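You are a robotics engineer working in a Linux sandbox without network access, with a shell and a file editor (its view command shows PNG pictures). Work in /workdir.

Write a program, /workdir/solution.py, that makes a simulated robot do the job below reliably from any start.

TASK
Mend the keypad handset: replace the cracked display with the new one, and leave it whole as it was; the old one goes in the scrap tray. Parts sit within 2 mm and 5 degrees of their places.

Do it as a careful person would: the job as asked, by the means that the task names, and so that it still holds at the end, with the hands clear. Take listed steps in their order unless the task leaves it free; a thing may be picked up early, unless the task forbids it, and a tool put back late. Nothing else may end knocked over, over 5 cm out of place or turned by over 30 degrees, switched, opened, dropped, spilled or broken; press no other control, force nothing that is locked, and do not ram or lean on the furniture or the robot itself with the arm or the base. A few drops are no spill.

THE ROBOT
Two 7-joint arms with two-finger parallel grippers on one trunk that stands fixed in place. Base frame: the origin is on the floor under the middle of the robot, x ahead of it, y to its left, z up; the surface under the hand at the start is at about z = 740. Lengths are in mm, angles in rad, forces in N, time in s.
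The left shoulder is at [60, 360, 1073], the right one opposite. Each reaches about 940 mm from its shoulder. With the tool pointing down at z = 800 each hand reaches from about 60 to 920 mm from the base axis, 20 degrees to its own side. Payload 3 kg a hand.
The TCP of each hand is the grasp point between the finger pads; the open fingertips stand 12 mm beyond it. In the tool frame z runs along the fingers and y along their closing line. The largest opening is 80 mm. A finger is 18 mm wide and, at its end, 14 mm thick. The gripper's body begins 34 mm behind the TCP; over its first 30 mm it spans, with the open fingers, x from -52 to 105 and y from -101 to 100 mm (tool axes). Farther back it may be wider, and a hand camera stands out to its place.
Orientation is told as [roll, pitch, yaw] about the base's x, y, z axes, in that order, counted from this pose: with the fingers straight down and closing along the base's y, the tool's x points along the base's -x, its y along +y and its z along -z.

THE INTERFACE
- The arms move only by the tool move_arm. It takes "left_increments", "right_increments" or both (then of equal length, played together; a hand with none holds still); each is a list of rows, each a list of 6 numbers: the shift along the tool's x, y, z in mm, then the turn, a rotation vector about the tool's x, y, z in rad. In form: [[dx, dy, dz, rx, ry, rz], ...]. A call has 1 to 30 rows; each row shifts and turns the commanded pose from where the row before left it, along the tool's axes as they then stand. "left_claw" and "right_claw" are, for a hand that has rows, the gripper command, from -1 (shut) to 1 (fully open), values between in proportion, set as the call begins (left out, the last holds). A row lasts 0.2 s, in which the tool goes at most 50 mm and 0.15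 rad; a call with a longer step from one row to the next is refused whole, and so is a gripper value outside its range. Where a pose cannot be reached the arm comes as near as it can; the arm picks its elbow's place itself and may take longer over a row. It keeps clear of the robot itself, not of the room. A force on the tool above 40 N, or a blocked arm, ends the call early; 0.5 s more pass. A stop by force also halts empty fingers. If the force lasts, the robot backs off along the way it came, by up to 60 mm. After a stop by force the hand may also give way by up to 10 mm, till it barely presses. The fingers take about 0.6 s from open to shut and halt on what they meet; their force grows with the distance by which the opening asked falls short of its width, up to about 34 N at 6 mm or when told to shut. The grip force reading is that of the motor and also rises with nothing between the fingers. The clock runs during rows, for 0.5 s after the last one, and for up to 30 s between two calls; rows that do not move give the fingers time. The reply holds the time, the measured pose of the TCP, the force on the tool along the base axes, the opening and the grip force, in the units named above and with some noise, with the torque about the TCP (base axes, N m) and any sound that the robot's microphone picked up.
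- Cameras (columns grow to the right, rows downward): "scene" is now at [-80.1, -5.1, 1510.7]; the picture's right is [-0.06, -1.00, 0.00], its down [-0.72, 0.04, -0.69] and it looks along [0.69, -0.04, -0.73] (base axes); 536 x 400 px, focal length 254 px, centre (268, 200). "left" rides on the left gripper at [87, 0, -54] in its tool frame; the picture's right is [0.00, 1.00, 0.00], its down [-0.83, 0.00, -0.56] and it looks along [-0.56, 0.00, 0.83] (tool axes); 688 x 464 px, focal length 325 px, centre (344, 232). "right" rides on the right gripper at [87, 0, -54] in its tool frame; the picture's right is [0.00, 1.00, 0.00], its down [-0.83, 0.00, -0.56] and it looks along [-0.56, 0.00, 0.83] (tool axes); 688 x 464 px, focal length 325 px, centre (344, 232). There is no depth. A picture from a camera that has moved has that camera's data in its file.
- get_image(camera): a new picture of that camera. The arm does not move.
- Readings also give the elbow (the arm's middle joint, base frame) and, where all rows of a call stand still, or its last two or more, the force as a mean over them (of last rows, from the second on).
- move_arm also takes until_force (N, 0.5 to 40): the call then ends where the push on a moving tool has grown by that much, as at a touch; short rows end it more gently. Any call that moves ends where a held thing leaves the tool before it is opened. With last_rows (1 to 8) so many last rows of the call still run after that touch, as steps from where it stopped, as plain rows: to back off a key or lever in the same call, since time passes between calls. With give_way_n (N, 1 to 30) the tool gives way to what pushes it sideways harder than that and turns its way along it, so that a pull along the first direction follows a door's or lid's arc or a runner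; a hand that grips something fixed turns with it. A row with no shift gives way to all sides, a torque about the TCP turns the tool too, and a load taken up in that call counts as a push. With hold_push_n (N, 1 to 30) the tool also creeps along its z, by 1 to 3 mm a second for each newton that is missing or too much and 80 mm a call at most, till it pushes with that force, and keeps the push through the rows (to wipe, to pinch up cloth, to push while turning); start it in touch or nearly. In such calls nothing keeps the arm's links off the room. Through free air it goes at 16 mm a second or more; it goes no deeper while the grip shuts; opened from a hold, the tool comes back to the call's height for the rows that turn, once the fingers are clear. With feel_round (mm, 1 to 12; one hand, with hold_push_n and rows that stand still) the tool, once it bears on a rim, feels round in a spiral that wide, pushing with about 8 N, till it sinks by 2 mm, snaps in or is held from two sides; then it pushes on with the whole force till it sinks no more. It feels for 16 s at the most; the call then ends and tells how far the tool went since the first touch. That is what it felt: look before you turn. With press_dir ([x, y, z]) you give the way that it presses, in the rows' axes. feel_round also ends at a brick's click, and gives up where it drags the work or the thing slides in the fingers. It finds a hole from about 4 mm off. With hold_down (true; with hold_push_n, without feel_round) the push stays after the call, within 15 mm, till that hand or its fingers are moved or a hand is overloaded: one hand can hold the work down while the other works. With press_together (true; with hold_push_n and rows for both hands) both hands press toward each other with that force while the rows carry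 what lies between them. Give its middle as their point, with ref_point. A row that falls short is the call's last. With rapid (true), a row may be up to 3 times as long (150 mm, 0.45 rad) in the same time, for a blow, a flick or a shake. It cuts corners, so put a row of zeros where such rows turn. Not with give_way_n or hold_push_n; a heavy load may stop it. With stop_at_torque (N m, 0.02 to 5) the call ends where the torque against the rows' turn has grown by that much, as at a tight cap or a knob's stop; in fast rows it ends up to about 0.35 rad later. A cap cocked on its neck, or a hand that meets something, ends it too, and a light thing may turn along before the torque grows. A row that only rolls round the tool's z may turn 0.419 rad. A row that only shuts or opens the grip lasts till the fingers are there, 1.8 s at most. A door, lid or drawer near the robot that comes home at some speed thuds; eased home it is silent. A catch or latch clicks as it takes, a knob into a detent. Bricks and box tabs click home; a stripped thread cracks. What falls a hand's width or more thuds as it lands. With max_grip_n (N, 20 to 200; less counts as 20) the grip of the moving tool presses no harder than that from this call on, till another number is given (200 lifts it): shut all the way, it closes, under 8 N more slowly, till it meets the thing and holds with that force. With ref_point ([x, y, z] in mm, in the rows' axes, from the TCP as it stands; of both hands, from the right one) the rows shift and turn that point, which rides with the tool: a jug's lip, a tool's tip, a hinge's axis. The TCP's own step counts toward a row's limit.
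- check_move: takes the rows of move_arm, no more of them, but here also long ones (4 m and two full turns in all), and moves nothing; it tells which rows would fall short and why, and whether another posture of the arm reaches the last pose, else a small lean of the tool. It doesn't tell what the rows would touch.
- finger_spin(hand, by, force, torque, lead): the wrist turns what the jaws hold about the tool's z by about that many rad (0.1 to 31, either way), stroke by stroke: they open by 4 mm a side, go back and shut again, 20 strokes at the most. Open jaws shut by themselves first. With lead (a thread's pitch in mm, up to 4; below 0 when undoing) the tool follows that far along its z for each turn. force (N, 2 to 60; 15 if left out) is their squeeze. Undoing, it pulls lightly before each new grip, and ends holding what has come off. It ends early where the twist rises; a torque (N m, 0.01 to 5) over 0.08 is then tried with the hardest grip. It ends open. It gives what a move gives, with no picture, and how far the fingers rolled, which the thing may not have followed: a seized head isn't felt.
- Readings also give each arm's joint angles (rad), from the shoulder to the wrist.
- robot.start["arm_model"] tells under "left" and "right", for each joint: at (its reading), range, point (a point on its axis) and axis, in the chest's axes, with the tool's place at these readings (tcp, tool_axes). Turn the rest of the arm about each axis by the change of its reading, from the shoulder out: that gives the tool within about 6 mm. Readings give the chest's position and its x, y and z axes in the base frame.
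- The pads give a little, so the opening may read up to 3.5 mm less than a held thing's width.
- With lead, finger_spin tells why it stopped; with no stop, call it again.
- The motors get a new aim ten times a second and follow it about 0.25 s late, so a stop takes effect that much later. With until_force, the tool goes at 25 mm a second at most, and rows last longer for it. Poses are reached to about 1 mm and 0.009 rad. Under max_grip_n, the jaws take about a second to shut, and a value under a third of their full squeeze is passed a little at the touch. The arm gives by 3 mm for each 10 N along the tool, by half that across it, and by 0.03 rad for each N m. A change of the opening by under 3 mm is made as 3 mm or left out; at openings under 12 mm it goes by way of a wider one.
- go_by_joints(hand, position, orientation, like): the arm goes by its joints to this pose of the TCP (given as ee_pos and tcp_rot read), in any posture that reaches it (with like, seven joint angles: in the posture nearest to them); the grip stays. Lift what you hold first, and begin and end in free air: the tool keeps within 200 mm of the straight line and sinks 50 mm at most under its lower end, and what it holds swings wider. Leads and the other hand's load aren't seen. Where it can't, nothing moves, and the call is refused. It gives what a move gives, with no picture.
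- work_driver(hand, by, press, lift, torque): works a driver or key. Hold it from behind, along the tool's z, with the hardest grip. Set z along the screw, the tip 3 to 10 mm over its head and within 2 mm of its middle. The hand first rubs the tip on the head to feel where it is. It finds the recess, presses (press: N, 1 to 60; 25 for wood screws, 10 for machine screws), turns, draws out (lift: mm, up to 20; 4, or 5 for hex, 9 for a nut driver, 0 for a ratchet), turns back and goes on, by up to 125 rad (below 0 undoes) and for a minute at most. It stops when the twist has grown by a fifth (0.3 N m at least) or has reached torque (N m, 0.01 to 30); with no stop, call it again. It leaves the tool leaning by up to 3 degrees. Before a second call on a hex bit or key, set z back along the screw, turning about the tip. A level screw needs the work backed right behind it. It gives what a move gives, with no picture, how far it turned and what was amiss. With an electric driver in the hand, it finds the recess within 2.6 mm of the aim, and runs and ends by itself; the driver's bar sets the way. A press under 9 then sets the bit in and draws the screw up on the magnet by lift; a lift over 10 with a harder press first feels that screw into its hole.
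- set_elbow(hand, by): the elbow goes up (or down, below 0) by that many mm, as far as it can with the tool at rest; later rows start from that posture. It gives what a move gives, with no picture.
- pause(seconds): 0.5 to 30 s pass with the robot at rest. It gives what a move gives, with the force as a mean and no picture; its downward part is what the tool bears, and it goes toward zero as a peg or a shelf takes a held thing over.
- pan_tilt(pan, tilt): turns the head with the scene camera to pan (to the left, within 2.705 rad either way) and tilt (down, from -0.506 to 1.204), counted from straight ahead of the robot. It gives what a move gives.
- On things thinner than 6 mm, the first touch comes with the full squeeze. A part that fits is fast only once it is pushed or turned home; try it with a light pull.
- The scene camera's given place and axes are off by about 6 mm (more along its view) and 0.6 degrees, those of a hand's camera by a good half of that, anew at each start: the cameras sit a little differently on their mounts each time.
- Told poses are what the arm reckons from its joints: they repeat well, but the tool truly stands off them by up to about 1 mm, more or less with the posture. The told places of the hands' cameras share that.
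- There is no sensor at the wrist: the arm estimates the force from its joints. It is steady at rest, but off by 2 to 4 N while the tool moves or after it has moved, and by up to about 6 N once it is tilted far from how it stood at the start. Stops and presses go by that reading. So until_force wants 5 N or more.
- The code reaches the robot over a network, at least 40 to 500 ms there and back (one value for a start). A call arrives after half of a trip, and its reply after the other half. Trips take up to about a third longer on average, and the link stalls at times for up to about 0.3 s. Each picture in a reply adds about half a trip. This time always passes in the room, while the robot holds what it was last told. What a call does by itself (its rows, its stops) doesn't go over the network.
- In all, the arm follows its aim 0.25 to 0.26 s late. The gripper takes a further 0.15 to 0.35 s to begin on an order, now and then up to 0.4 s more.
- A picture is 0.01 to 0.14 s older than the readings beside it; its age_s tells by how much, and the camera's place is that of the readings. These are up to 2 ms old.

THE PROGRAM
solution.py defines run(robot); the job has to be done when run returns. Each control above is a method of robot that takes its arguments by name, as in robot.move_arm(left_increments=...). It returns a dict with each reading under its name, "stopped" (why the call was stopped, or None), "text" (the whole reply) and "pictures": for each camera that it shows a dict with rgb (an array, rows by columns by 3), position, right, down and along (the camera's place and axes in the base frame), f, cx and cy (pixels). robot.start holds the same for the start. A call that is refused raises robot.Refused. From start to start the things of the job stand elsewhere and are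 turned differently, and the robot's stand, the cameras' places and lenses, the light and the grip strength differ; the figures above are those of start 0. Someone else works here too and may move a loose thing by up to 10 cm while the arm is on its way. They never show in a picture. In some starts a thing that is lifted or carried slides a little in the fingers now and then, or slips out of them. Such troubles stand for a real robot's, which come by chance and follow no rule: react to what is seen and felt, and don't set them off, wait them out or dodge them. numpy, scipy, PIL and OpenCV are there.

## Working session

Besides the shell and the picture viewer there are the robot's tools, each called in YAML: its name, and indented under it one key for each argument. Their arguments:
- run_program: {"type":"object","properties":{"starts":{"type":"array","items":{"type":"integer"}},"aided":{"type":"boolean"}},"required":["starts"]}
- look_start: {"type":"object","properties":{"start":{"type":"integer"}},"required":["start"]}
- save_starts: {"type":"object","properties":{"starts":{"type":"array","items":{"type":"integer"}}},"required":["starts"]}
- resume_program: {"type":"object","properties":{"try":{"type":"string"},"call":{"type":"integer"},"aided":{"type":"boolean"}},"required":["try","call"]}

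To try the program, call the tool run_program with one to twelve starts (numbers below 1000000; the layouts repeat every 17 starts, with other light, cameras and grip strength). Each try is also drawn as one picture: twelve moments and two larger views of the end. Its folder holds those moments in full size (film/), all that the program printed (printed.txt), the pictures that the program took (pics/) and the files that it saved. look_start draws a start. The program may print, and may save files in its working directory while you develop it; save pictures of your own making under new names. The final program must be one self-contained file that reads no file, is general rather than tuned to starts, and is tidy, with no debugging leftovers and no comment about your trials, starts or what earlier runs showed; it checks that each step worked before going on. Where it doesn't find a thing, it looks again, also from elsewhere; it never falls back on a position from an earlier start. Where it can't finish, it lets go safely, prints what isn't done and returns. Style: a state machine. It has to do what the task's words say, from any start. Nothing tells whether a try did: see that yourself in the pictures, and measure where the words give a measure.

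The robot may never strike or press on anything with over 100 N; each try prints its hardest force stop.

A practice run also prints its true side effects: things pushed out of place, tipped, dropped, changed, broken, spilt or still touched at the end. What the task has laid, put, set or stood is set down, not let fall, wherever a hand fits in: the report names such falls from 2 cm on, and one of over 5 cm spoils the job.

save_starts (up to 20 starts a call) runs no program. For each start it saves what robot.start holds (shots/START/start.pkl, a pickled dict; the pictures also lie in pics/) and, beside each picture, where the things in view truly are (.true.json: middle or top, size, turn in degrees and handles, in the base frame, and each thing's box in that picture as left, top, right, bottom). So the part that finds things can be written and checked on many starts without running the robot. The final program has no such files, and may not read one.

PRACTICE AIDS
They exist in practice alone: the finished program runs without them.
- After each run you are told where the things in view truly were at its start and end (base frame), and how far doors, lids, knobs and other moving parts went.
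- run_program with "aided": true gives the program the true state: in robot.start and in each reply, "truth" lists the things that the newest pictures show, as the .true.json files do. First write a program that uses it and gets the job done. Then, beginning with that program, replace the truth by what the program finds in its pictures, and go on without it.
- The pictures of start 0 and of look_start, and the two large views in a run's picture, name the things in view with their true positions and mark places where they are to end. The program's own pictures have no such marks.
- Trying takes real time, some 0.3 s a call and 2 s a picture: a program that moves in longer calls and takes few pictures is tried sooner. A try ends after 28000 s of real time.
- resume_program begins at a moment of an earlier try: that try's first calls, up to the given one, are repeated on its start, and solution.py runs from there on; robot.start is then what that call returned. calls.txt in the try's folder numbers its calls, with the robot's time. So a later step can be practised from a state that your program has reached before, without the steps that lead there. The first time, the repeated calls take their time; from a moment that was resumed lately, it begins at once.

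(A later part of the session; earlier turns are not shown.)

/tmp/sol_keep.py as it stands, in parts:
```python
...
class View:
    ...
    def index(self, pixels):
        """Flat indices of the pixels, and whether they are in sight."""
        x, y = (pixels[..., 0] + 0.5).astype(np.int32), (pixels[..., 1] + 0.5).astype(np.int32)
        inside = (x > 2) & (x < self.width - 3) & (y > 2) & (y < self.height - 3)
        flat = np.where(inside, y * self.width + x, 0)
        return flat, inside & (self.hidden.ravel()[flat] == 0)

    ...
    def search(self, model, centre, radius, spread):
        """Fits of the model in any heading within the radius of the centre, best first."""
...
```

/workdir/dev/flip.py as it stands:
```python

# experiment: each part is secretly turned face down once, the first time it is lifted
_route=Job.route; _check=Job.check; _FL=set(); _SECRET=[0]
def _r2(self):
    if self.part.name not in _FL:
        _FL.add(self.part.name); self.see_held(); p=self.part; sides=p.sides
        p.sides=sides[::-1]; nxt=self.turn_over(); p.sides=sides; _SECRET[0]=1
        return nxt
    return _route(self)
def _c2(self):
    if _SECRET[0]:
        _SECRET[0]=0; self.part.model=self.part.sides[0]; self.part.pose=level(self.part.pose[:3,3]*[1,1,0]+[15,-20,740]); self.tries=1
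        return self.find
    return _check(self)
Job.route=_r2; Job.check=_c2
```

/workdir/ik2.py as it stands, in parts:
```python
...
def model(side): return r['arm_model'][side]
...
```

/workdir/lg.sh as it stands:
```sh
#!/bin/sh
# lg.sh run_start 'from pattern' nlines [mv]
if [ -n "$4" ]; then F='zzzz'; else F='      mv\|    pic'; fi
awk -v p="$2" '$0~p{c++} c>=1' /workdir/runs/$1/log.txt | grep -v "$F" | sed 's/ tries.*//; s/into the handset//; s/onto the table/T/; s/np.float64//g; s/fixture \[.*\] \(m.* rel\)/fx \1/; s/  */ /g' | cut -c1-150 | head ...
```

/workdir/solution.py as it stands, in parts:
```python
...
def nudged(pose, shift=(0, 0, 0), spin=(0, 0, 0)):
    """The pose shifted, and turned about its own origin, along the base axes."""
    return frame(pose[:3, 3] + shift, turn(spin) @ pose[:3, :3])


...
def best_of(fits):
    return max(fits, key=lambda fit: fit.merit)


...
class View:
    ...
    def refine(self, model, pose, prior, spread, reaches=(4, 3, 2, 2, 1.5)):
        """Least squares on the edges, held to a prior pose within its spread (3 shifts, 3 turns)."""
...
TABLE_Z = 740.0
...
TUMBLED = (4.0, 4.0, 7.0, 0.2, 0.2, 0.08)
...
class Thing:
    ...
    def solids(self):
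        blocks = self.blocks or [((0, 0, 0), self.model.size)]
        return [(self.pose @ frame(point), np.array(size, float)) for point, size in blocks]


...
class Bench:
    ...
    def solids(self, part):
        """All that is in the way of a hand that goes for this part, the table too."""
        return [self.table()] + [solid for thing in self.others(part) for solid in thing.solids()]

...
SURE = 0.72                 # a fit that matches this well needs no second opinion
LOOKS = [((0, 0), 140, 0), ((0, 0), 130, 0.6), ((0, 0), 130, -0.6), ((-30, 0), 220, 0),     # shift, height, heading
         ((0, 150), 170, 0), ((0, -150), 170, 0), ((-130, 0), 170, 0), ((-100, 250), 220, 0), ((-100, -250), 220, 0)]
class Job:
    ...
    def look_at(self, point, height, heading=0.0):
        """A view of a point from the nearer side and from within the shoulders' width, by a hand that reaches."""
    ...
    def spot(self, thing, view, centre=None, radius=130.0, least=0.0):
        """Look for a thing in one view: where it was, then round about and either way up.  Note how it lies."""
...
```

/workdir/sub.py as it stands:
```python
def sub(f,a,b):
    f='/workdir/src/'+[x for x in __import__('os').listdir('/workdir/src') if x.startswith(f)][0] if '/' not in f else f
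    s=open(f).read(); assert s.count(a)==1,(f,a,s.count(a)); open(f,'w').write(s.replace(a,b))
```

```bash
cd /workdir; python st.py 029; ./lg.sh 029_start7 "STATE turn_over cracked" 75
```

```text
029_start0 t 1137.1  | cov:cGOTf | key:fcGOTf | frm:fcGOTf | old:fcGOTfcDfcDfcDfcGTcGS | new:fcGOTfcGOTcGlvr | frm:fcGOTcGlvP | key:fcGOTcGTcGlv | cov:fcGOTcGlvP DONE
029_start1 t 1136.2  | cov:cGOTf | key:fcGOTf? | frm:fcGOTf | old:fcGOTfcGS | new:fcGOTfcDfcDfcDfcGOT!LOSTfcG!LOSTfcGlv | frm:fcGOTcGlvP | key:fcGOT!LOSTf<inspect>cGlv | cov:fcGOTcGlvrP DONE
029_start5 t 1180.0  | cov:cGOTf | key:fcGOTf | frm:fcGOTf | old:fcGOTfc?GS | new:fcGOTfcGOT!LOSTOT!LOSTOTcGlv | frm:fcGOTcGlvP | key:fcGOTcGTcGlv | cov:fcGOTcGlvP DONE
029_start7 t 1163.8  | cov:cGOTf | key:fcGOTf | frm:fcGOTf | old:fcGOTfcG!LOSTfcDfcDfcDf??c?f???????? | new:fcGOTfcGOTcGlvr | frm:fcGOTcGlvP | key:fcGO!LOSTfcGO!LOSTfcGOTcGlv | cov:fcGOTcGlvP DONE
STATE turn_over cracked display into the scrap tray
STATE lay_down cracked display into the scrap tray
 held True [-0.28 0.50 -10.80 | -0.1 -0.0 -90.0] m0.53 s0.69 n2
STATE find cracked display into the scrap tray
 spot cracked display BACK True [458.94 137.81 738.70 | 0.9 0.3 164.3] m1.00 s1.00 n26 
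STATE judge cracked display into the scrap tray
STATE choose_grip cracked display into the scrap tray
 grip ('left', '[458.92 138.04 753.30 | -0.3 0.9 74.3]', (46.0), (58.0), (14.6), 384)
 spot cracked display BACK True [458.36 140.13 739.08 | 1.2 0.1 164.7] m0.98 s1.00 n1 
 grip ('left', '[458.42 140.41 752.88 | -0.1 1.2 74.7]', (46.0), (58.0), (11.9), 383)
STATE grasp cracked display into the scrap tray
STATE route cracked display into the scrap tray
 held False [-0.25 -0.44 -13.82 | 0.2 0.2 90.1] 
STATE lost cracked display into the scrap tray
STATE find cracked display into the scrap tray
 spot cracked display BACK True [459.18 138.75 737.71 | 0.5 1.1 164.1] m1.00 s1.00 n1 
STATE judge cracked display into the scrap tray
STATE choose_grip cracked display into the scrap tray
 grip None
STATE drag cracked display into the scrap tray
STATE find cracked display into the scrap tray
 spot cracked display BACK True [417.84 138.29 737.51 | 1.0 1.3 164.9] m0.99 s1.00 n26 
STATE judge cracked display into the scrap tray
STATE choose_grip cracked display into the scrap tray
 grip None
STATE drag cracked display into the scrap tray
STATE find cracked display into the scrap tray
 spot cracked display BACK True [376.66 137.81 736.83 | 0.1 1.8 165.2] m1.00 s1.00 n26 
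STATE judge cracked display into the scrap tray
STATE choose_grip cracked display into the scrap tray
 grip None
STATE drag cracked display into the scrap tray
STATE find cracked display into the scrap tray
 spot cracked display BACK False [376.66 137.81 736.83 | 0.1 1.8 165.2] m0.31 s1.00 n26 
 spot cracked display BACK False [376.66 137.81 736.83 | 0.1 1.8 165.2] m0.46 s1.00 n26 
 spot cracked display True [539.25 28.19 775.22 | 4.7 -2.7 26.7] m0.74 s1.00 n26 
STATE judge cracked display into the scrap tray
STATE choose_grip cracked display into the scrap tray
 grip ('left', '[539.17 26.97 788.16 | 4.7 -2.7 26.7]', (38.0), (50.0), (0.5), 511)
 spot cracked display False [539.25 28.19 775.22 | 4.7 -2.7 26.7] m1.00 s1.00 n26 
STATE find cracked display into the scrap tray
 spot cracked display False [539.25 28.19 775.22 | 4.7 -2.7 26.7] m0.95 s1.00 n26 
 spot cracked display False [539.25 28.19 775.22 | 4.7 -2.7 26.7] m1.00 s1.00 n26 
 spot cracked display False [539.25 28.19 775.22 | 4.7 -2.7 26.7] m0.97 s1.00 n26 
 spot cracked display False [539.25 28.19 775.22 | 4.7 -2.7 26.7] m0.98 s1.00 n26 
 spot cracked display False [539.25 28.19 775.22 | 4.7 -2.7 26.7] m0.98 s1.00 n26 
 spot cracked display False [539.25 28.19 775.22 | 4.7 -2.7 26.7] m1.00 s1.00 n26 
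 spot cracked display False [539.25 28.19 775.22 | 4.7 -2.7 26.7] m0.97 s1.00 n26 
 spot cracked display False [539.25 28.19 775.22 | 4.7 -2.7 26.7] m0.97 s1.00 n26 
 spot cracked display True [689.96 305.73 742.83 | -14.4 4.9 -83.5] m0.98 s1.00 n26 
STATE judge cracked display into the scrap tray
STATE next_step cracked display into the scrap tray
STATE find new display 
 spot new display True [574.16 1.15 753.76 | -0.4 -0.5 21.4] m1.00 s1.00 n26 
STATE judge new display 
STATE choose_grip new display 
 grip ('left', '[574.03 1.18 766.76 | -0.4 -0.5 21.4]', (38.0), (50.0), (0.4), 546)
 spot new display True [573.06 1.73 754.22 | -0.2 -0.2 21.4] m1.00 s1.00 n1 
 grip ('left', '[573.02 1.75 767.22 | -0.2 -0.2 21.4]', (38.0), (50.0), (0.4), 546)
STATE grasp new display 
 held True [-0.61 0.15 -12.42 | 1.7 0.1 -0.1] m0.88 s0.89 n1
STATE turn_over new display 
STATE lay_down new display 
 held True [-0.34 0.65 -11.00 | -0.0 0.2 -90.0] m0.10 s0.78 n2
STATE find new display 
 spot new display BACK True [458.95 -42.25 738.45 | -0.3 -0.6 -15.8] m1.00 s1.00 n26 
STATE judge new display 
STATE choose_grip new display 
 grip ('right', '[458.81 -42.15 753.05 | -0.3 -0.6 -15.8]', (38.0), (50.0), (4.3), 436)
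 spot new display BACK True [458.96 -42.29 738.78 | 0.1 -0.5 -15.5] m1.00 s1.00 n1 
 grip ('right', '[458.84 -42.29 753.38 | 0.1 -0.5 -15.5]', (38.0), (50.0), (4.3), 436)
STATE grasp new display 
STATE route new display 
 held True [-0.02 0.02 -14.41 | -0.5 0.2 -0.1] m0.99 s0.74 n1
STATE turn_over new display 
```

View /workdir/runs/029_start1/film.png

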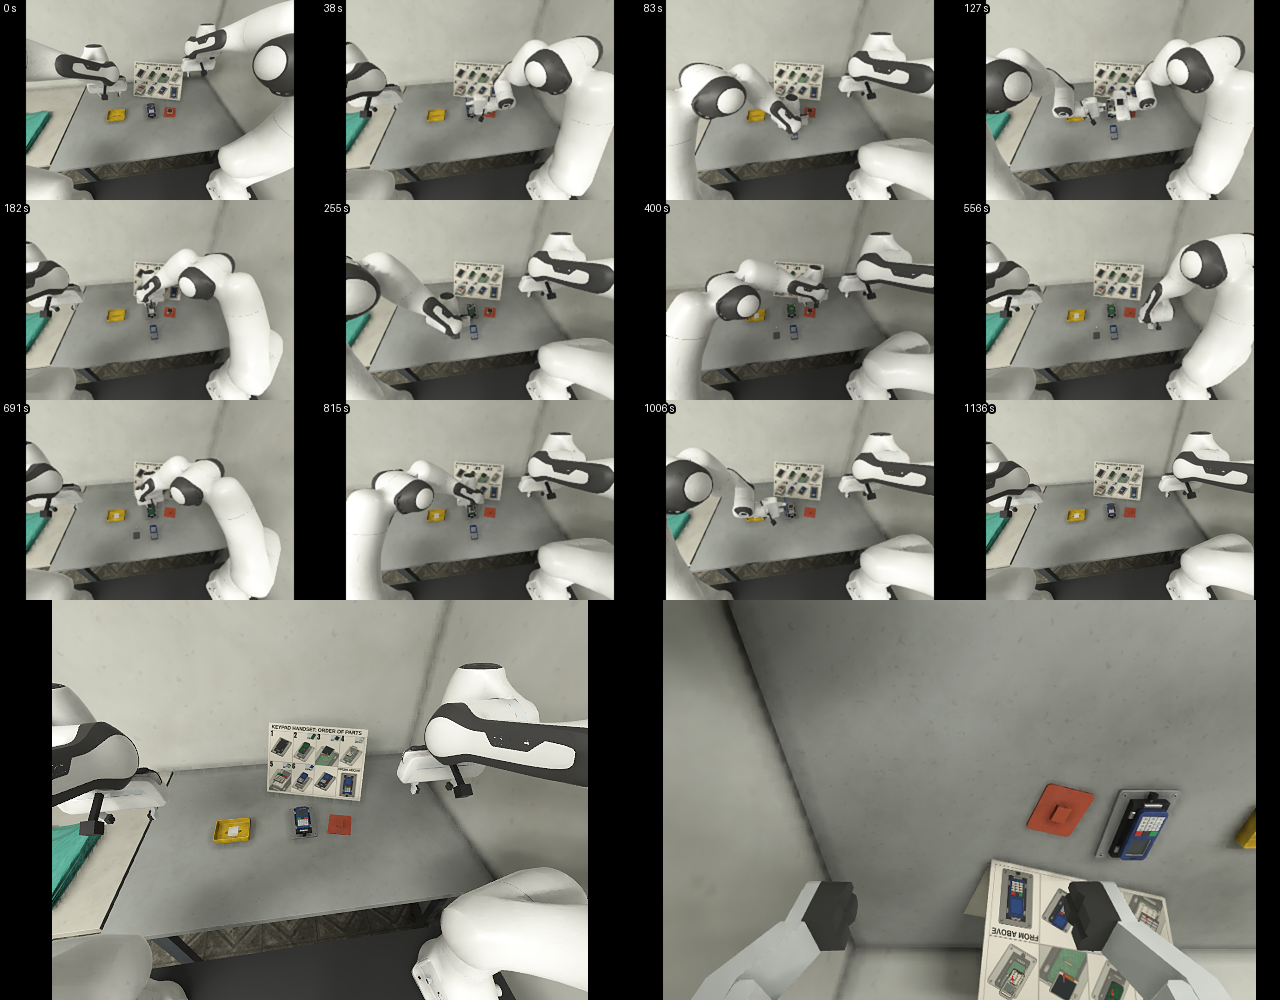

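```bash
cd /workdir; awk '/STATE turn_over new/{c++} c>=2' runs/029_start5/log.txt | grep -v "TRUTH\|    pic" | head -64 | sed 's/left_ee_pos.*//; s/  */ /g' | cut -c1-170
```

```text
STATE turn_over new display into the handset tries 2 mis 0 cpu 30
 mv l 5 t 499.5 [534.3, -210.0, 821.5] [ 0.1 -0.5 15.5] F [0.9, 0.7, -0.2] gap 37.0 el 129 
 mv l 23 t 504.9 [470.5, 0.1, 1049.1] [0. 0.2 0. ] F [0.1, -0.3, -0.6] gap 37.0 el 301 
 mv elbow left [300.0, 348.2, 1295.1] [469.4, 23.9, 938.0] None time: 509.6 
 mv r 5 {'right_claw': 0.5} t 511.2 [370.0, -360.4, 1093.3] [0. 0. 0.1] F [0.2, 0.0, -1.0] gap 59.9 el -355 
 mv elbow right [215.2, -304.2, 1354.7] [470.4, -67.5, 950.1] None time: 516.1 
 mv r 6 t 518.0 [470.0, -21.0, 950.1] [-89.8 -73. 179.9] F [1.4, -1.5, 3.4] gap 59.9 el -285 
 mv r 6 {'until_force': 10.0} t 519.9 [469.9, -7.3, 950.2] [-89.8 -72.9 179.8] F [1.1, -1.1, 3.3] gap 59.9 el -280 
 mv r 5 {'right_claw': 0.18} t 521.7 [469.9, -7.3, 950.2] [-89.8 -72.9 179.9] F [1.3, -1.0, 3.3] gap 47.0 el -280 
 mv r 5 {'right_claw': 0.07} t 523.4 [469.9, -7.3, 950.2] [-89.8 -72.9 179.9] F [1.3, -1.1, 3.1] gap 42.9 el -280 
 mv r 5 {'right_claw': -1.0} t 525.5 [470.4, -7.8, 950.6] [-89.9 -72.9 179.8] F [3.7, -2.9, 4.7] gap 0.0 el -280 
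 mv r 5 {'right_claw': 0.5} t 527.7 [470.0, -7.1, 950.2] [-89.8 -72.9 179.9] F [0.7, -0.2, 4.4] gap 59.9 el -279 
 mv r 6 t 529.6 [470.1, -67.0, 950.2] [-89.8 -72.9 179.9] F [2.4, 0.1, 4.1] gap 59.9 el -302 
 mv r 13 t 532.9 [470.3, -66.8, 950.0] [ 89.9 -17.1 0.1] F [1.5, 0.4, 4.0] gap 59.9 el -303 
 mv elbow right [-107.0, -354.9, 1353.9] [369.9, -360.1, 1092.8] None time: 536.2 
 mv l 4 t 537.6 [470.2, 23.8, 937.9] [-90. -17.4 0. ] F [-0.8, -3.0, 0.4] gap 37.0 el 342 
 mv elbow left [126.9, 304.1, 1387.9] [470.0, -0.0, 1050.1] None time: 541.8 
STATE lay_down new display into the handset tries 2 mis 0 cpu 30
 mv l 26 t 547.7 [529.4, -202.6, 801.0] [ -8.6 19.7 -14.4] F [0.9, 0.7, 1.7] gap 37.0 el 157 
 held True [15.07 -2.98 -24.38 | 2.3 -12.3 1.9] m0.72 s0.87 n1
 mv l 8 {'until_force': 10.0} t 550.4 [524.5, -205.9, 772.8] [-2.9 12. -2.4] F [0.1, 0.7, 0.1] gap 37.0 el 146 
 mv l 12 {'until_force': 5.0} t 553.5 [524.0, -206.2, 760.0] [-2.9 12.1 -2.4] F [0.9, 1.4, 0.9] gap 37.0 el 144 
STATE lost new display into the handset tries 2 mis 0 cpu 30
 mv l 2 t 554.5 [524.4, -206.3, 768.3] [-2.9 12.1 -2.4] F [0.9, 0.4, -1.0] gap 37.0 el 147 
STATE route new display into the handset tries 3 mis 0 cpu 30
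 held True [6.29 -1.06 -18.14 | 0.3 -7.2 -0.1] m0.67 s0.88 n2
STATE turn_over new display into the handset tries 3 mis 0 cpu 31
 mv l 5 t 556.7 [524.7, -206.1, 828.7] [-2.9 12.1 -2.4] F [0.4, 0.3, -0.8] gap 37.0 el 154 
 mv l 22 t 561.8 [470.1, -0.4, 1048.9] [0.2 0. 0.3] F [1.5, -0.2, -0.5] gap 37.0 el 303 
 mv elbow left [219.2, 277.2, 1346.1] [466.9, 19.5, 947.3] None time: 566.0 
 mv r 5 {'right_claw': 0.5} t 567.7 [370.0, -360.0, 1092.8] [-0.1 0.1 -0.2] F [0.7, 0.3, 0.6] gap 59.9 el -355 
 mv elbow right [215.1, -300.1, 1354.0] [470.2, -67.3, 950.1] None time: 572.6 
 mv r 6 t 574.5 [469.6, -21.1, 950.4] [ -89.8 -73. -180. ] F [1.6, -1.2, 4.3] gap 59.9 el -284 
 mv r 6 {'until_force': 10.0} t 576.4 [470.0, -7.0, 950.3] [-89.8 -73. 180. ] F [0.6, -1.2, 4.2] gap 59.9 el -280 
 mv r 5 {'right_claw': 0.18} t 578.2 [470.0, -7.0, 950.2] [-89.8 -73. 180. ] F [0.7, -1.1, 4.2] gap 47.0 el -280 
 mv r 5 {'right_claw': 0.07} t 579.9 [470.0, -7.0, 950.2] [-89.8 -73. 180. ] F [0.7, -1.1, 4.1] gap 42.9 el -280 
 mv r 5 {'right_claw': -1.0} t 582.0 [470.0, -7.2, 950.1] [-89.8 -73. 180. ] F [1.0, -2.3, 4.1] gap 0.0 el -280 
 mv r 5 {'right_claw': 0.5} t 584.1 [469.9, -7.3, 950.0] [-89.8 -73. 180. ] F [1.4, -1.8, 4.5] gap 59.7 el -280 
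 mv r 6 t 585.9 [470.3, -67.2, 950.0] [-89.8 -73. 179.9] F [1.5, 0.1, 3.5] gap 59.7 el -301 
 mv r 13 t 589.2 [469.8, -67.4, 950.5] [ 90. -17. 0.] F [1.7, 0.1, 4.8] gap 59.7 el -304 
 mv elbow right [-107.0, -356.0, 1353.9] [370.2, -360.4, 1092.9] None time: 592.5 
 mv l 1 t 593.4 [466.6, 18.4, 947.4] [-89.8 -17.1 -0.1] F [-0.6, -3.2, 0.9] gap 37.0 el 279 
 mv elbow left [125.1, 303.2, 1388.0] [469.6, 0.4, 1049.6] None time: 597.7 
STATE lay_down new display into the handset tries 3 mis 0 cpu 31
 mv l 27 t 603.9 [530.2, -208.3, 791.4] [-0.1 7.2 -0.1] F [0.2, 0.5, 0.6] gap 37.0 el 136 
 held True [5.94 -2.78 -26.73 | -2.7 9.6 -3.4] m0.58 s0.95 n2
 mv l 9 {'until_force': 10.0} t 606.8 [524.0, -207.8, 772.1] [ 2.2 -9.6 3. ] F [0.6, 0.1, -1.5] gap 37.0 el 115 
 mv l 12 {'until_force': 5.0} t 609.8 [523.0, -207.9, 759.0] [ 2.3 -9.5 2.9] F [-0.8, -0.7, 0.4] gap 37.0 el 113 
STATE lost new display into the handset tries 3 mis 0 cpu 31
 mv l 2 t 610.9 [523.2, -208.2, 767.3] [ 2.2 -9.5 2.9] F [0.6, 0.4, -1.4] gap 37.0 el 114 
STATE route new display into the handset tries 4 mis 0 cpu 31
 held True [-0.73 0.17 -13.38 | -0.3 -4.9 -0.4] m0.77 s0.73 n2
STATE turn_over new display into the handset tries 4 mis 0 cpu 31
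 mv l 5 t 613.0 [523.2, -208.0, 826.8] [ 2.3 -9.5 2.9] F [1.2, 0.0, -1.3] gap 37.0 el 127 
 mv l 23 t 618.2 [470.2, 0.6, 1050.1] [ 0.1 0.2 -0.3] F [0.4, 0.9, 0.0] gap 37.0 el 302 
 mv elbow left [220.0, 287.1, 1347.8] [471.8, 13.5, 950.8] None time: 622.5 
 mv r 5 {'right_claw': 0.5} t 624.1 [370.1, -360.3, 1093.0] [0.2 0.1 0. ] F [-0.5, 0.8, -0.3] gap 59.7 el -356 
 mv elbow right [214.1, -301.0, 1355.0] [470.0, -67.1, 950.3] None time: 629.1 
 mv r 6 t 631.0 [469.9, -21.3, 950.4] [-89.3 -72.7 179.5] F [1.6, -1.4, 2.9] gap 59.7 el -286 
 mv r 6 {'until_force': 10.0} t 632.8 [469.7, -7.2, 949.7] [-89.2 -72.7 179.5] F [2.1, -0.7, 2.4] gap 59.7 el -281 
 mv r 5 {'right_claw': 0.18} t 634.7 [469.9, -7.3, 949.7] [-89.2 -72.7 179.5] F [2.9, -0.6, 2.8] gap 46.7 el -281 
 mv r 5 {'right_claw': 0.07} t 636.4 [470.1, -7.3, 949.7] [-89.8 -72.7 179.8] F [2.8, -1.4, 3.4] gap 45.1 el -281 
 mv r 5 {'right_claw': -1.0} t 638.0 [470.2, -7.3, 949.8] [-89.7 -72.7 179.7] F [2.5, -1.4, 3.3] gap 44.8 el -281 
 mv l 5 {'left_claw': 0.5} t 640.1 [471.6, 13.4, 950.8] [-88. -16.7 -5.1] F [-1.2, -3.1, 1.5] gap 59.9 el 287 
```

```bash
cd /workdir; grep -h "BACK True" runs/029_start*/log.txt | awk '{n=$2; if(n=="cracked"||n=="new")n="disp"; for(i=1;i<=NF;i++) if($i=="|") print n,$(i-1)}' | sort | awk '{a[$1]=a[$1]" "$2} END{for(k in a) print k,a[k]}'; grep -c "" runs/029_start*/log.txt; grep -h "^    fixture" runs/029_start7/log.txt | head -3
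```

```text
display  740.44 740.71 740.78 740.92 740.93 740.99 741.12 741.22 741.47 741.77 742.29 742.70
front  739.23 739.32 739.45 739.61 739.97 740.33 740.46 740.51 740.55 740.67 740.74 741.18 741.68
disp  736.73 736.83 737.07 737.07 737.09 737.51 737.56 737.71 737.73 738.04 738.05 738.32 738.40 738.43 738.45 738.58 738.59 738.65 738.70 738.75 738.76 738.78 738.79 738.97 739.08 739.16 739.28 742.08 742.89 742.97
keypad  737.38 737.67 737.88 738.04 738.29 738.52 738.70 738.98 739.02 739.05 739.09 739.21 739.28 739.41 739.67 739.73 740.19
runs/029_start0/log.txt:999
runs/029_start1/log.txt:894
runs/029_start5/log.txt:943
runs/029_start7/log.txt:982
    fixture [713.59 64.29 740.44 | -0.2 -0.1 0.1] m0.88 s1.00 n1 
    fixture [713.61 64.63 739.55 | -0.1 0.3 -0.1] m0.80 s0.96 n1 
    fixture [713.83 64.30 740.42 | -0.2 -0.1 0.1] m0.83 s1.00 n1 
```

```bash
cd /workdir; python - <<'E'
from sub import sub
sub('p6','''        if fit.good:
            self.held = np.linalg.inv(hand) @ fit.pose''','''        if fit.good and (fit.match > 0.9 or not model.blank):
            self.held = np.linalg.inv(hand) @ fit.pose''')
sub('p6','''        if fits:
            best = best_of(fits)
            thing.model = best.model
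            thing.pose = view.refine(best.model, best.pose, best.pose, TUMBLED, (2, 1.5)).pose if loose else best.pose
        return bool(fits)
''','''        if not fits:
            return False
        best = best_of(fits)
        thing.model, thing.pose = best.model, best.pose
        if loose:
            pose = view.refine(best.model, best.pose, best.pose, TUMBLED, (2, 1.5)).pose
            thing.pose = view.no_lower(pose, TABLE_Z - 0.7)
        return True
''')
sub('p3','''    def scale_at(self, point):''','''    def no_lower(self, pose, z):
        """The pose, drawn toward the camera as far as it takes to bring it up to height z."""
        ray = (self.camera - pose)[:3, 3]
        return nudged(pose, ray * max(0.0, z - pose[2, 3]) / ray[2])

    def scale_at(self, point):''')
sub('p6','''        """Look for a thing from ever farther round the centre; take a doubtful fit only after the nearest looks."""
        for least, looks in ((SURE, LOOKS[:4]), (0.0, LOOKS)):
            for shift, height, heading in looks:
                point = np.asarray(centre)[:2] + shift
                if self.spot(thing, self.look_at(point, height, heading), point, 1.2 * height, least):
                    return True
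        return False
''','''        """Look for a thing from ever farther round the centre.

        A doubtful fit is taken only after the nearest looks, and only if it holds in a second view.
        """
        for least, looks in ((SURE, LOOKS[:4]), (0.0, LOOKS)):
            for shift, height, heading in looks:
                point = np.asarray(centre)[:2] + shift
                if not self.spot(thing, self.look_at(point, height, heading), point, 1.2 * height, least):
                    continue
                if least or self.spot(thing, self.look_at(thing.pose[:3, 3], 120, 0.3), radius=10):
                    return True
        return False
''')
sub('p5','''    solids = bench.solids(part)
    best, most = None, -math.inf
    for angle in np.arange(24) * math.tau / 24:
        shift = 45 * np.array([math.cos(angle), math.sin(angle), 0])
''','''    solids = bench.solids(part)
    best, most = None, -math.inf
    for angle in np.arange(24) * math.tau / 24:
        shift = 45 * np.array([math.cos(angle), math.sin(angle), 0])
        if shift[0] < min(0.0, bench.fixture.pose[0, 3] - WORK_DEPTH - tips[0]):
            continue
''')
sub('p5','np.arange(-270, 21, 15)','np.arange(-WORK_DEPTH, 21, 15)')
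sub('p5','''HEADROOM = 11.5
''','''WORK_DEPTH = 270            # parts are kept within this distance before the fixture, well off the table's edge
HEADROOM = 11.5
''')
E
grep -h "^    fixture" runs/022_start*/log.txt | awk '{print $4}' | sort -n | awk '{a[NR]=$1} END{print a[1],a[int(NR*.05)],a[int(NR/2)],a[int(NR*.95)],a[NR]}'
cat src/p*.py dev/wrap.py dev/flip.py > solution.py; python -m py_compile solution.py
```

```text
738.78 739.28 739.94 740.46 740.84
```

run_program:
  starts: [7,9,12,14,3]
  aided: true

```text
start 7: the program ran to its end; ended at 943 s after 549 calls; force stops 0; side effects: none; picture: runs/030_start7/film.png
truly, at the start (base frame, mm): new display middle [574.0, 1.0, 756.0], turned -69.0 degrees; keypad middle [688.0, 65.0, 776.0], turned -90.0 degrees; phone body middle [714.0, 65.0, 767.0], turned -90.0 degrees; display frame middle [714.0, 65.0, 772.0], turned -90.0 degrees; front cover middle [714.0, 65.0, 773.0], turned -90.0 degrees; cracked display middle [738.0, 65.0, 771.0], turned -90.0 degrees; scrap tray top [699.0, 335.0, 744.0], turned -90.0 degrees; red parts board middle [574.0, 1.0, 747.0], turned -69.0 degrees; scrap tray middle [699.0, 335.0, 753.0], turned -90.0 degrees
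truly, at the end (base frame, mm): new display middle [738.0, 65.0, 771.0], turned -90.0 degrees; keypad middle [688.0, 65.0, 776.0], turned -90.0 degrees; phone body middle [714.0, 65.0, 767.0], turned -90.0 degrees; display frame middle [714.0, 65.0, 772.0], turned -90.0 degrees; front cover middle [714.0, 65.0, 773.0], turned -90.0 degrees; cracked display middle [701.0, 335.0, 746.0], turned -75.0 degrees; scrap tray top [701.0, 335.0, 744.0], turned -90.0 degrees
The cracked display slipped out of the fingers.
The keypad slipped out of the fingers.
The keypad slipped out of the fingers.
The keypad slipped out of the fingers.
The new display is in, the handset is shut, and the cracked display lies in the scrap tray.

start 9: the program ran to its end; ended at 1154 s after 603 calls; force stops 0; side effects: none; picture: runs/030_start9/film.png
truly, at the start (base frame, mm): new display middle [671.0, -251.0, 756.0], turned -69.0 degrees; keypad middle [688.0, -35.0, 776.0], turned -90.0 degrees; phone body middle [714.0, -35.0, 767.0], turned -90.0 degrees; display frame middle [714.0, -35.0, 772.0], turned -90.0 degrees; front cover middle [714.0, -35.0, 773.0], turned -90.0 degrees; cracked display middle [738.0, -35.0, 771.0], turned -90.0 degrees; scrap tray top [699.0, 235.0, 744.0], turned -90.0 degrees; scrap tray middle [699.0, 235.0, 753.0], turned -90.0 degrees; red parts board middle [671.0, -251.0, 747.0], turned -69.0 degrees
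truly, at the end (base frame, mm): new display middle [738.0, -35.0, 771.0], turned -90.0 degrees; keypad middle [688.0, -35.0, 776.0], turned -90.0 degrees; phone body middle [714.0, -35.0, 767.0], turned -90.0 degrees; display frame middle [714.0, -35.0, 772.0], turned -90.0 degrees; front cover middle [714.0, -35.0, 773.0], turned -90.0 degrees; cracked display middle [703.0, 234.0, 746.0], turned 89.0 degrees; scrap tray top [699.0, 235.0, 744.0], turned -90.0 degrees
The new display is in, the handset is shut, and the cracked display lies in the scrap tray.

start 12: the program ran to its end; ended at 840 s after 484 calls; force stops 0; side effects: none; picture: runs/030_start12/film.png
truly, at the start (base frame, mm): new display middle [792.0, -151.0, 756.0], turned -99.0 degrees; keypad middle [738.0, 15.0, 776.0], turned -90.0 degrees; phone body middle [764.0, 15.0, 767.0], turned -90.0 degrees; display frame middle [764.0, 15.0, 772.0], turned -90.0 degrees; front cover middle [764.0, 15.0, 773.0], turned -90.0 degrees; cracked display middle [788.0, 15.0, 771.0], turned -90.0 degrees; scrap tray top [749.0, 285.0, 744.0], turned -90.0 degrees; scrap tray middle [749.0, 285.0, 753.0], turned -90.0 degrees; red parts board middle [792.0, -151.0, 747.0], turned -99.0 degrees
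truly, at the end (base frame, mm): new display middle [788.0, 15.0, 771.0], turned -90.0 degrees; keypad middle [738.0, 15.0, 776.0], turned -90.0 degrees; phone body middle [764.0, 15.0, 767.0], turned -90.0 degrees; display frame middle [764.0, 15.0, 772.0], turned -89.0 degrees; front cover middle [764.0, 15.0, 773.0], turned -90.0 degrees; cracked display middle [751.0, 286.0, 746.0], turned 90.0 degrees; scrap tray top [749.0, 287.0, 744.0], turned -90.0 degrees
The keypad slipped out of the fingers.
The display frame slipped out of the fingers.
The new display is in, the handset is shut, and the cracked display lies in the scrap tray.

start 14: the program ran to its end; ended at 220 s after 102 calls; force stops 0; side effects: none; picture: runs/030_start14/film.png
truly, at the start (base frame, mm): new display middle [813.0, -255.0, 756.0], turned -112.0 degrees; keypad middle [738.0, -85.0, 776.0], turned -90.0 degrees; phone body middle [764.0, -85.0, 767.0], turned -90.0 degrees; display frame middle [764.0, -85.0, 772.0], turned -90.0 degrees; front cover middle [764.0, -85.0, 773.0], turned -90.0 degrees; cracked display middle [788.0, -85.0, 771.0], turned -90.0 degrees; scrap tray top [749.0, 185.0, 744.0], turned -90.0 degrees; scrap tray middle [749.0, 185.0, 753.0], turned -90.0 degrees; red parts board middle [813.0, -255.0, 747.0], turned -112.0 degrees
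truly, at the end (base frame, mm): new display middle [813.0, -255.0, 756.0], turned -112.0 degrees; keypad middle [581.0, -123.0, 747.0], turned 0.0 degrees; phone body middle [764.0, -85.0, 767.0], turned -90.0 degrees; display frame middle [764.0, -85.0, 772.0], turned -90.0 degrees; front cover middle [568.0, -86.0, 744.0], turned 90.0 degrees; cracked display middle [788.0, -85.0, 771.0], turned -90.0 degrees; scrap tray top [749.0, 185.0, 744.0], turned -90.0 degrees
The keypad slipped out of the fingers.
Stopped because the keypad is nowhere to be seen. Not done: keypad onto the table; display frame onto the table; cracked display into the scrap tray; new display into the handset; display frame into the handset; keypad into the handset; front cover into the handset.

start 3: the program ran to its end; ended at 1164 s after 623 calls; force stops 1, the hardest at 40 N; side effects: none; picture: runs/030_start3/film.png
truly, at the start (base frame, mm): new display middle [534.0, -171.0, 756.0], turned -72.0 degrees; keypad middle [638.0, 15.0, 776.0], turned -90.0 degrees; phone body middle [664.0, 15.0, 767.0], turned -90.0 degrees; display frame middle [664.0, 15.0, 772.0], turned -90.0 degrees; front cover middle [664.0, 15.0, 773.0], turned -90.0 degrees; cracked display middle [688.0, 15.0, 771.0], turned -90.0 degrees; scrap tray top [649.0, 285.0, 744.0], turned -90.0 degrees; red parts board middle [534.0, -171.0, 747.0], turned -72.0 degrees; scrap tray middle [649.0, 285.0, 753.0], turned -90.0 degrees
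truly, at the end (base frame, mm): new display middle [688.0, 15.0, 771.0], turned -90.0 degrees; keypad middle [638.0, 15.0, 776.0], turned -90.0 degrees; phone body middle [664.0, 15.0, 767.0], turned -90.0 degrees; display frame middle [664.0, 15.0, 772.0], turned -90.0 degrees; front cover middle [664.0, 15.0, 773.0], turned -90.0 degrees; cracked display middle [651.0, 284.0, 746.0], turned 90.0 degrees; scrap tray top [649.0, 285.0, 744.0], turned -90.0 degrees; red parts board middle [534.0, -171.0, 747.0], turned -72.0 degrees
The new display slipped out of the fingers.
The new display slipped out of the fingers.
The front cover slipped out of the fingers.
The new display is in, the handset is shut, and the cracked display lies in the scrap tray.
```

```bash
cd /workdir; python st.py 030; python - <<'E'
import glob,re,collections
for d in sorted(glob.glob('/workdir/runs/029_start*')+glob.glob('/workdir/runs/030_start*')):
    L=open(d+'/log.txt').read().splitlines(); st=''; k=0
    for i,l in enumerate(L):
        if l.startswith('STATE'): st=' '.join(l.split()[1:3]); k=0
        elif '      mv' in l:
            k+=1
            if 'left the tool' in l or ('stopped' in l and 'until_force' not in l): print(d[-11:],st,k,re.sub(r' +',' ',l)[:60],'...',l[l.index('stopped'):][:70])
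E
grep -c "STATE turn_over" runs/029_start*/log.txt runs/030_start*/log.txt | tr '\n' ' '; ./lg.sh 030_start14 "STATE lost" 30
```

```text
030_start3 t 1164.2  | cov:cGOTf | key:fcGOTf | frm:fcGOTf | old:fcGOTfcGS | new:fcGOTfcGO!LOSTfcGOTcGT!LOSTfcGlv | frm:fcGOTcGlvP | key:fcGOTcGTcGlvr | cov:fcGO!LOSTfcGOTcGlvP DONE
030_start7 t 942.5  | cov:cGOTf | key:fcGOTf | frm:fcGOTf | old:fcGOTfcGS!LOSTfcGS | new:fcGOTfcGlv | frm:fcGOTcGlvP | key:fcGO!LOSTfcGO!LOSTfcGO!LOSTfcGlv | cov:fcGOTcGlvP DONE
030_start9 t 1154.1  | cov:cGOTf | key:fcGOTf | frm:fcGOTf | old:fcGOTfcGS | new:fcGOTfcGOTcGTcGlvrlvr | frm:fcGOTcGlvP | key:fcGOTcGTcGlv | cov:fcGOTcGlvP DONE
030_start12 t 839.9  | cov:cGOTf | key:fcGO!LOSTfcGTf | frm:fcGO!LOSTfcGTf | old:fcGOTfcGS | new:fcGOTfcGOTcGlv | frm:fcGlvP | key:fcGlv | cov:fcGOTc?fcGlvP DONE
030_start14 t 219.8  | cov:cGOTf | key:fcGO!LOSTf????????????? GIVEUP
/029_start0 grasp keypad 5  mv l 5 {'left_claw': -0.03} t 913.5 [530.8, 51.9, 753.5] [  ... stopped in row 3 (left hand): the held thing left the tool; the comman
/029_start1 lay_down new 1  mv l 29 t 628.6 [468.8, -93.7, 954.9] [ 0.3 0.1 27. ] F [-2 ... stopped in row 10 (left hand): the held thing left the tool; the comma
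/029_start1 carry_in new 2  mv r 28 t 667.2 [638.8, -35.7, 793.6] [0.5 0.5 0.8] F [0.1, ... stopped in row 26 (right hand): the held thing left the tool; the comm
/029_start1 lay_down keypad 1  mv r 24 t 919.0 [466.5, -24.2, 1005.0] [ 0.1 0.1 12.8] F [- ... stopped in row 4 (right hand): the held thing left the tool; the comma
/029_start7 find cracked 1  mv r 18 {'right_claw': 1.0} t 249.0 [373.5, -336.9, 1080.7] ... stopped in row 17 (right hand): the arm was blocked; the commanded pos
/029_start7 choose_grip cracked 1  mv r 3 {'right_claw': 1.0} t 253.7 [371.9, -354.9, 1089.1]  ... stopped in row 3 (right hand): the arm was blocked (forearm on somethi
/029_start7 choose_grip cracked 1  mv r 16 {'right_claw': 1.0} t 341.5 [381.8, -259.5, 1046.1] ... stopped in row 13 (right hand): the arm was blocked; the commanded pos
/029_start7 grasp cracked 8  mv l 6 t 359.1 [458.2, 140.6, 762.3] [ 0.2 1. 74.6] F [-0.4 ... stopped in row 6 (left hand): the held thing left the tool; the comman
/029_start7 find cracked 1  mv r 5 {'right_claw': 1.0} t 361.4 [377.8, -298.4, 1064.3]  ... stopped in row 3 (right hand): the arm was blocked; the commanded pose
/029_start7 drag cracked 1  mv r 4 {'right_claw': 1.0} t 368.7 [375.9, -306.5, 1066.4]  ... stopped in row 2 (right hand): the arm was blocked; the commanded pose
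/029_start7 turn_over keypad 2  mv l 20 t 865.8 [509.5, 70.9, 935.6] [ 0.1 -0.4 8.1] F [0.7 ... stopped in row 11 (left hand): the held thing left the tool; the comma
/029_start7 turn_over keypad 3  mv elbow left [121.0, 305.9, 1388.9] [464.5, 1.7, 1043.7] s ... stopped (left hand): the held thing left the tool; the commanded pose 
030_start12 turn_over keypad 2  mv r 24 t 109.2 [491.0, 1.7, 1033.4] [0.2 0. 0.1] F [-0.6,  ... stopped in row 23 (right hand): the held thing left the tool; the comm
030_start12 turn_over display 2  mv l 26 t 177.9 [683.6, 11.2, 905.8] [-0.2 -3.6 0.2] F [-0. ... stopped in row 8 (left hand): the held thing left the tool; the comman
030_start14 turn_over keypad 15  mv l 13 t 145.9 [469.6, 7.0, 950.4] [-90.1 -84. 0.1] F [1.8 ... stopped in row 4 (left hand): the held thing left the tool; the comman
/030_start3 lay_down new 4  mv r 5 {'right_claw': 0.18} t 457.7 [424.1, -210.1, 752.3]  ... stopped in row 3 (right hand): the force on the tool passed its limit 
/030_start3 turn_over new 2  mv r 23 t 491.6 [462.1, -45.1, 1000.7] [-0.2 -0.1 -3.3] F [ ... stopped in row 19 (right hand): the held thing left the tool; the comm
/030_start3 lay_down new 3  mv l 30 {'until_force': 10.0} t 605.9 [470.2, -73.6, 781.2] ... stopped in row 12 (left hand): the held thing left the tool; the comma
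/030_start3 turn_over front 2  mv l 17 t 1012.5 [471.2, 5.8, 963.6] [ 0. -0.3 0.5] F [1.5, ... stopped in row 11 (left hand): the held thing left the tool; the comma
/030_start7 choose_grip cracked 1  mv r 16 {'right_claw': 1.0} t 339.8 [381.3, -272.3, 1051.5] ... stopped in row 13 (right hand): the arm was blocked (forearm on someth
/030_start7 scrap cracked 2  mv l 30 t 360.6 [490.9, 168.3, 793.3] [-0.3 1.6 54. ] F [-1 ... stopped in row 5 (left hand): the held thing left the tool; the comman
/030_start7 find cracked 1  mv r 5 {'right_claw': 1.0} t 363.1 [371.5, -341.3, 1084.1]  ... stopped in row 4 (right hand): the arm was blocked; the commanded pose
/030_start7 choose_grip cracked 1  mv r 3 {'right_claw': 1.0} t 370.7 [371.2, -347.5, 1086.7]  ... stopped in row 2 (right hand): the arm was blocked; the commanded pose
/030_start7 turn_over new 5  mv elbow right [-100.0, -417.0, 1351.9] [369.7, -356.8, 109 ... stopped (right hand): the arm was blocked; the commanded pose is now t
/030_start7 turn_over new 8  mv r 13 t 452.4 [371.6, -357.3, 1150.0] [ 9.6 -0.6 2.9] F [ ... stopped in row 3 (right hand): the arm was blocked (forearm on somethi
/030_start7 turn_over new 9  mv r 11 t 454.1 [371.3, -357.8, 1149.0] [11.5 -0.7 3.3] F [ ... stopped in row 2 (right hand): the arm was blocked; the commanded pose
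/030_start7 turn_over new 10  mv r 11 t 456.0 [371.4, -357.9, 1148.5] [18.4 -2.1 3.9] F [ ... stopped in row 3 (right hand): the arm was blocked (forearm on somethi
/030_start7 turn_over keypad 2  mv l 22 t 688.6 [547.0, 94.5, 915.9] [ 0. -0.3 10.9] F [0.6 ... stopped in row 10 (left hand): the held thing left the tool; the comma
/030_start7 turn_over keypad 2  mv l 19 t 710.4 [534.1, 80.5, 870.0] [ 0.2 -0.6 8.3] F [-0. ... stopped in row 5 (left hand): the held thing left the tool; the comman
/030_start7 turn_over keypad 3  mv elbow left [92.9, 321.1, 1395.0] [416.5, 11.4, 982.4] st ... stopped (left hand): the held thing left the tool; the commanded pose 
runs/029_start0/log.txt:9 runs/029_start1/log.txt:9 runs/029_start5/log.txt:11 runs/029_start7/log.txt:11 runs/030_start12/log.txt:7 runs/030_start14/log.txt:2 runs/030_start3/log.txt:11 runs/030_start7/log.txt:10 runs/030_start9/log.txt:9 STATE lost keypad T
STATE find keypad T
 TRUTH keypad [581.0, -123.0, 747.0] 90.0 167
 spot keypad BACK False [470.06 0.70 740.00 | -0.1 -0.5 90.0] m0.32 s1.00 n26 
 spot keypad BACK False [470.06 0.70 740.00 | -0.1 -0.5 90.0] m0.26 s1.00 n26 
 spot keypad BACK False [470.06 0.70 740.00 | -0.1 -0.5 90.0] m0.25 s1.00 n26 
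 spot keypad BACK False [470.06 0.70 740.00 | -0.1 -0.5 90.0] m0.48 s1.00 n26 
 spot keypad BACK False [470.06 0.70 740.00 | -0.1 -0.5 90.0] m0.32 s1.00 n26 
 spot keypad BACK False [470.06 0.70 740.00 | -0.1 -0.5 90.0] m0.30 s1.00 n26 
 spot keypad BACK False [470.06 0.70 740.00 | -0.1 -0.5 90.0] m0.27 s1.00 n26 
 spot keypad BACK False [470.06 0.70 740.00 | -0.1 -0.5 90.0] m0.46 s1.00 n26 
 spot keypad BACK False [470.06 0.70 740.00 | -0.1 -0.5 90.0] m0.45 s1.00 n26 
 spot keypad BACK False [470.06 0.70 740.00 | -0.1 -0.5 90.0] m0.39 s1.00 n26 
 spot keypad BACK False [470.06 0.70 740.00 | -0.1 -0.5 90.0] m0.41 s1.00 n26 
 spot keypad BACK False [470.06 0.70 740.00 | -0.1 -0.5 90.0] m0.60 s1.00 n26 
 spot keypad BACK False [470.06 0.70 740.00 | -0.1 -0.5 90.0] m0.41 s1.00 n26 
STATE give_up keypad T
```

```bash
cd /workdir; echo "blocked in normal runs:"; grep -l "blocked" runs/01[569]_start*/log.txt runs/02[0234]_start*/log.txt; python - <<'E'
import glob,re
for pat in ('019','020','022','023','029','030'):
    out=[]
    for d in sorted(glob.glob(f'/workdir/runs/{pat}_start*')):
        T=open(d+'/log.txt').read()
        fy=float(re.search(r'fixture \[\S+ (\S+)',T).group(1))
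        e=[int(x) for x in re.findall(r'mv r .* el (-?\d+)',T)]
        if e: out.append(min(e)-(fy-618))
    print(pat,sorted(round(x) for x in out))
E
grep -n "mv r\|mv elbow right\|STATE" runs/030_start7/log.txt | awk -F: '$1>215 && $1<345' | sed 's/left_ee_pos.*//; s/  */ /g; s/F \[[^]]*\]//' | cut -c1-150 | grep -v "STATE \(judge\|check\|route\|next\)" | head -60
```

```text
blocked in normal runs:
runs/024_start3/log.txt
019 [158, 211, 222, 230, 241, 253, 256, 267, 268, 277, 280, 298]
020 [138, 138, 189, 220, 220, 238, 240, 272, 273, 274, 275, 293]
022 [161, 208, 219, 230, 236, 243, 244, 271, 276, 278, 302, 376]
023 [168, 186, 202, 226, 232, 235, 250, 279, 284, 292]
029 [122, 162, 204, 258]
030 [124, 155, 173, 216, 352]
216: mv r 5 {'right_claw': 0.07} t 294.9 [469.8, -6.9, 949.9] [ -90.4 -72.7 -179.6]  gap 45.1 el -279 
217: mv r 5 {'right_claw': -1.0} t 296.5 [469.8, -6.9, 949.9] [ -90.4 -72.7 -179.5]  gap 44.9 el -279 
222: mv r 13 t 307.3 [469.7, -6.8, 949.8] [ 90.1 -17.2 -0.2]  gap 44.9 el -288 
223: mv elbow right [125.9, -302.8, 1387.9] [470.2, -0.7, 1050.4] None time: 311.6 
224:STATE lay_down cracked display into the scrap tray tries 1 mis 0 cpu 18
225: mv r 24 t 317.1 [458.5, 139.5, 784.0] [ 0.1 0. 74.4]  gap 44.9 el -182 
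228: mv r 7 {'until_force': 10.0} t 319.4 [457.8, 139.8, 758.0] [ 0.1 0. 74.4]  gap 44.9 el -174 
229: mv r 12 {'until_force': 5.0} t 321.8 [458.7, 139.9, 752.5] [ 0.1 0. 74.4]  gap 44.9 el -172 stopped in row 9 (right hand): the force on the tool 
230: mv r 5 {'right_claw': 0.18} t 323.3 [458.6, 140.0, 752.5] [ 0.1 0. 74.4]  gap 46.8 el -172 
231: mv r 5 {'right_claw': 0.37} t 325.3 [458.6, 140.0, 752.5] [ 0.1 0. 74.4]  gap 54.8 el -172 
232: mv r 3 t 326.5 [458.5, 139.9, 762.0] [ 0.1 0. 74.4]  gap 54.8 el -174 
233: mv r 4 t 327.9 [458.7, 139.3, 784.2] [ 0.1 0. 74.4]  gap 54.8 el -182 
234:STATE find cracked display into the scrap tray tries 1 mis 0 cpu 18
235: mv r 2 t 328.8 [458.5, 139.5, 819.9] [ 0.1 0. 74.4]  gap 54.8 el -191 
236: mv r 12 {'right_claw': 1.0} t 331.8 [435.4, 118.4, 880.0] [0.4 0. 0.4]  gap 79.8 el -202 
240:STATE choose_grip cracked display into the scrap tray tries 1 mis 0 cpu 21
242: mv r 16 {'right_claw': 1.0} t 339.8 [381.3, -272.3, 1051.5] [0.6 0. 0.3]  gap 79.8 el -423 stopped in row 13 (right hand): the arm was blocked (f
248:STATE grasp cracked display into the scrap tray tries 2 mis 0 cpu 23
260:STATE scrap cracked display into the scrap tray tries 2 mis 0 cpu 23
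265:STATE lost cracked display into the scrap tray tries 2 mis 0 cpu 23
267:STATE find cracked display into the scrap tray tries 2 mis 0 cpu 23
268: mv r 5 {'right_claw': 1.0} t 363.1 [371.5, -341.3, 1084.1] [ 0.5 -0.3 -0.2]  gap 79.8 el -430 stopped in row 4 (right hand): the arm was blocked;
276:STATE choose_grip cracked display into the scrap tray tries 2 mis 0 cpu 26
278: mv r 3 {'right_claw': 1.0} t 370.7 [371.2, -347.5, 1086.7] [ 0.5 -0.4 -0.3]  gap 79.8 el -429 stopped in row 2 (right hand): the arm was blocked;
284:STATE grasp cracked display into the scrap tray tries 3 mis 0 cpu 28
297:STATE scrap cracked display into the scrap tray tries 3 mis 0 cpu 28
320:STATE find new display into the handset tries 0 mis 0 cpu 29
321: mv r 3 {'right_claw': 1.0} t 410.3 [370.4, -359.9, 1092.8] [-0.1 0.1 -0.2]  gap 79.8 el -429 
327:STATE choose_grip new display into the handset tries 0 mis 0 cpu 32
334:STATE grasp new display into the handset tries 1 mis 0 cpu 32
```

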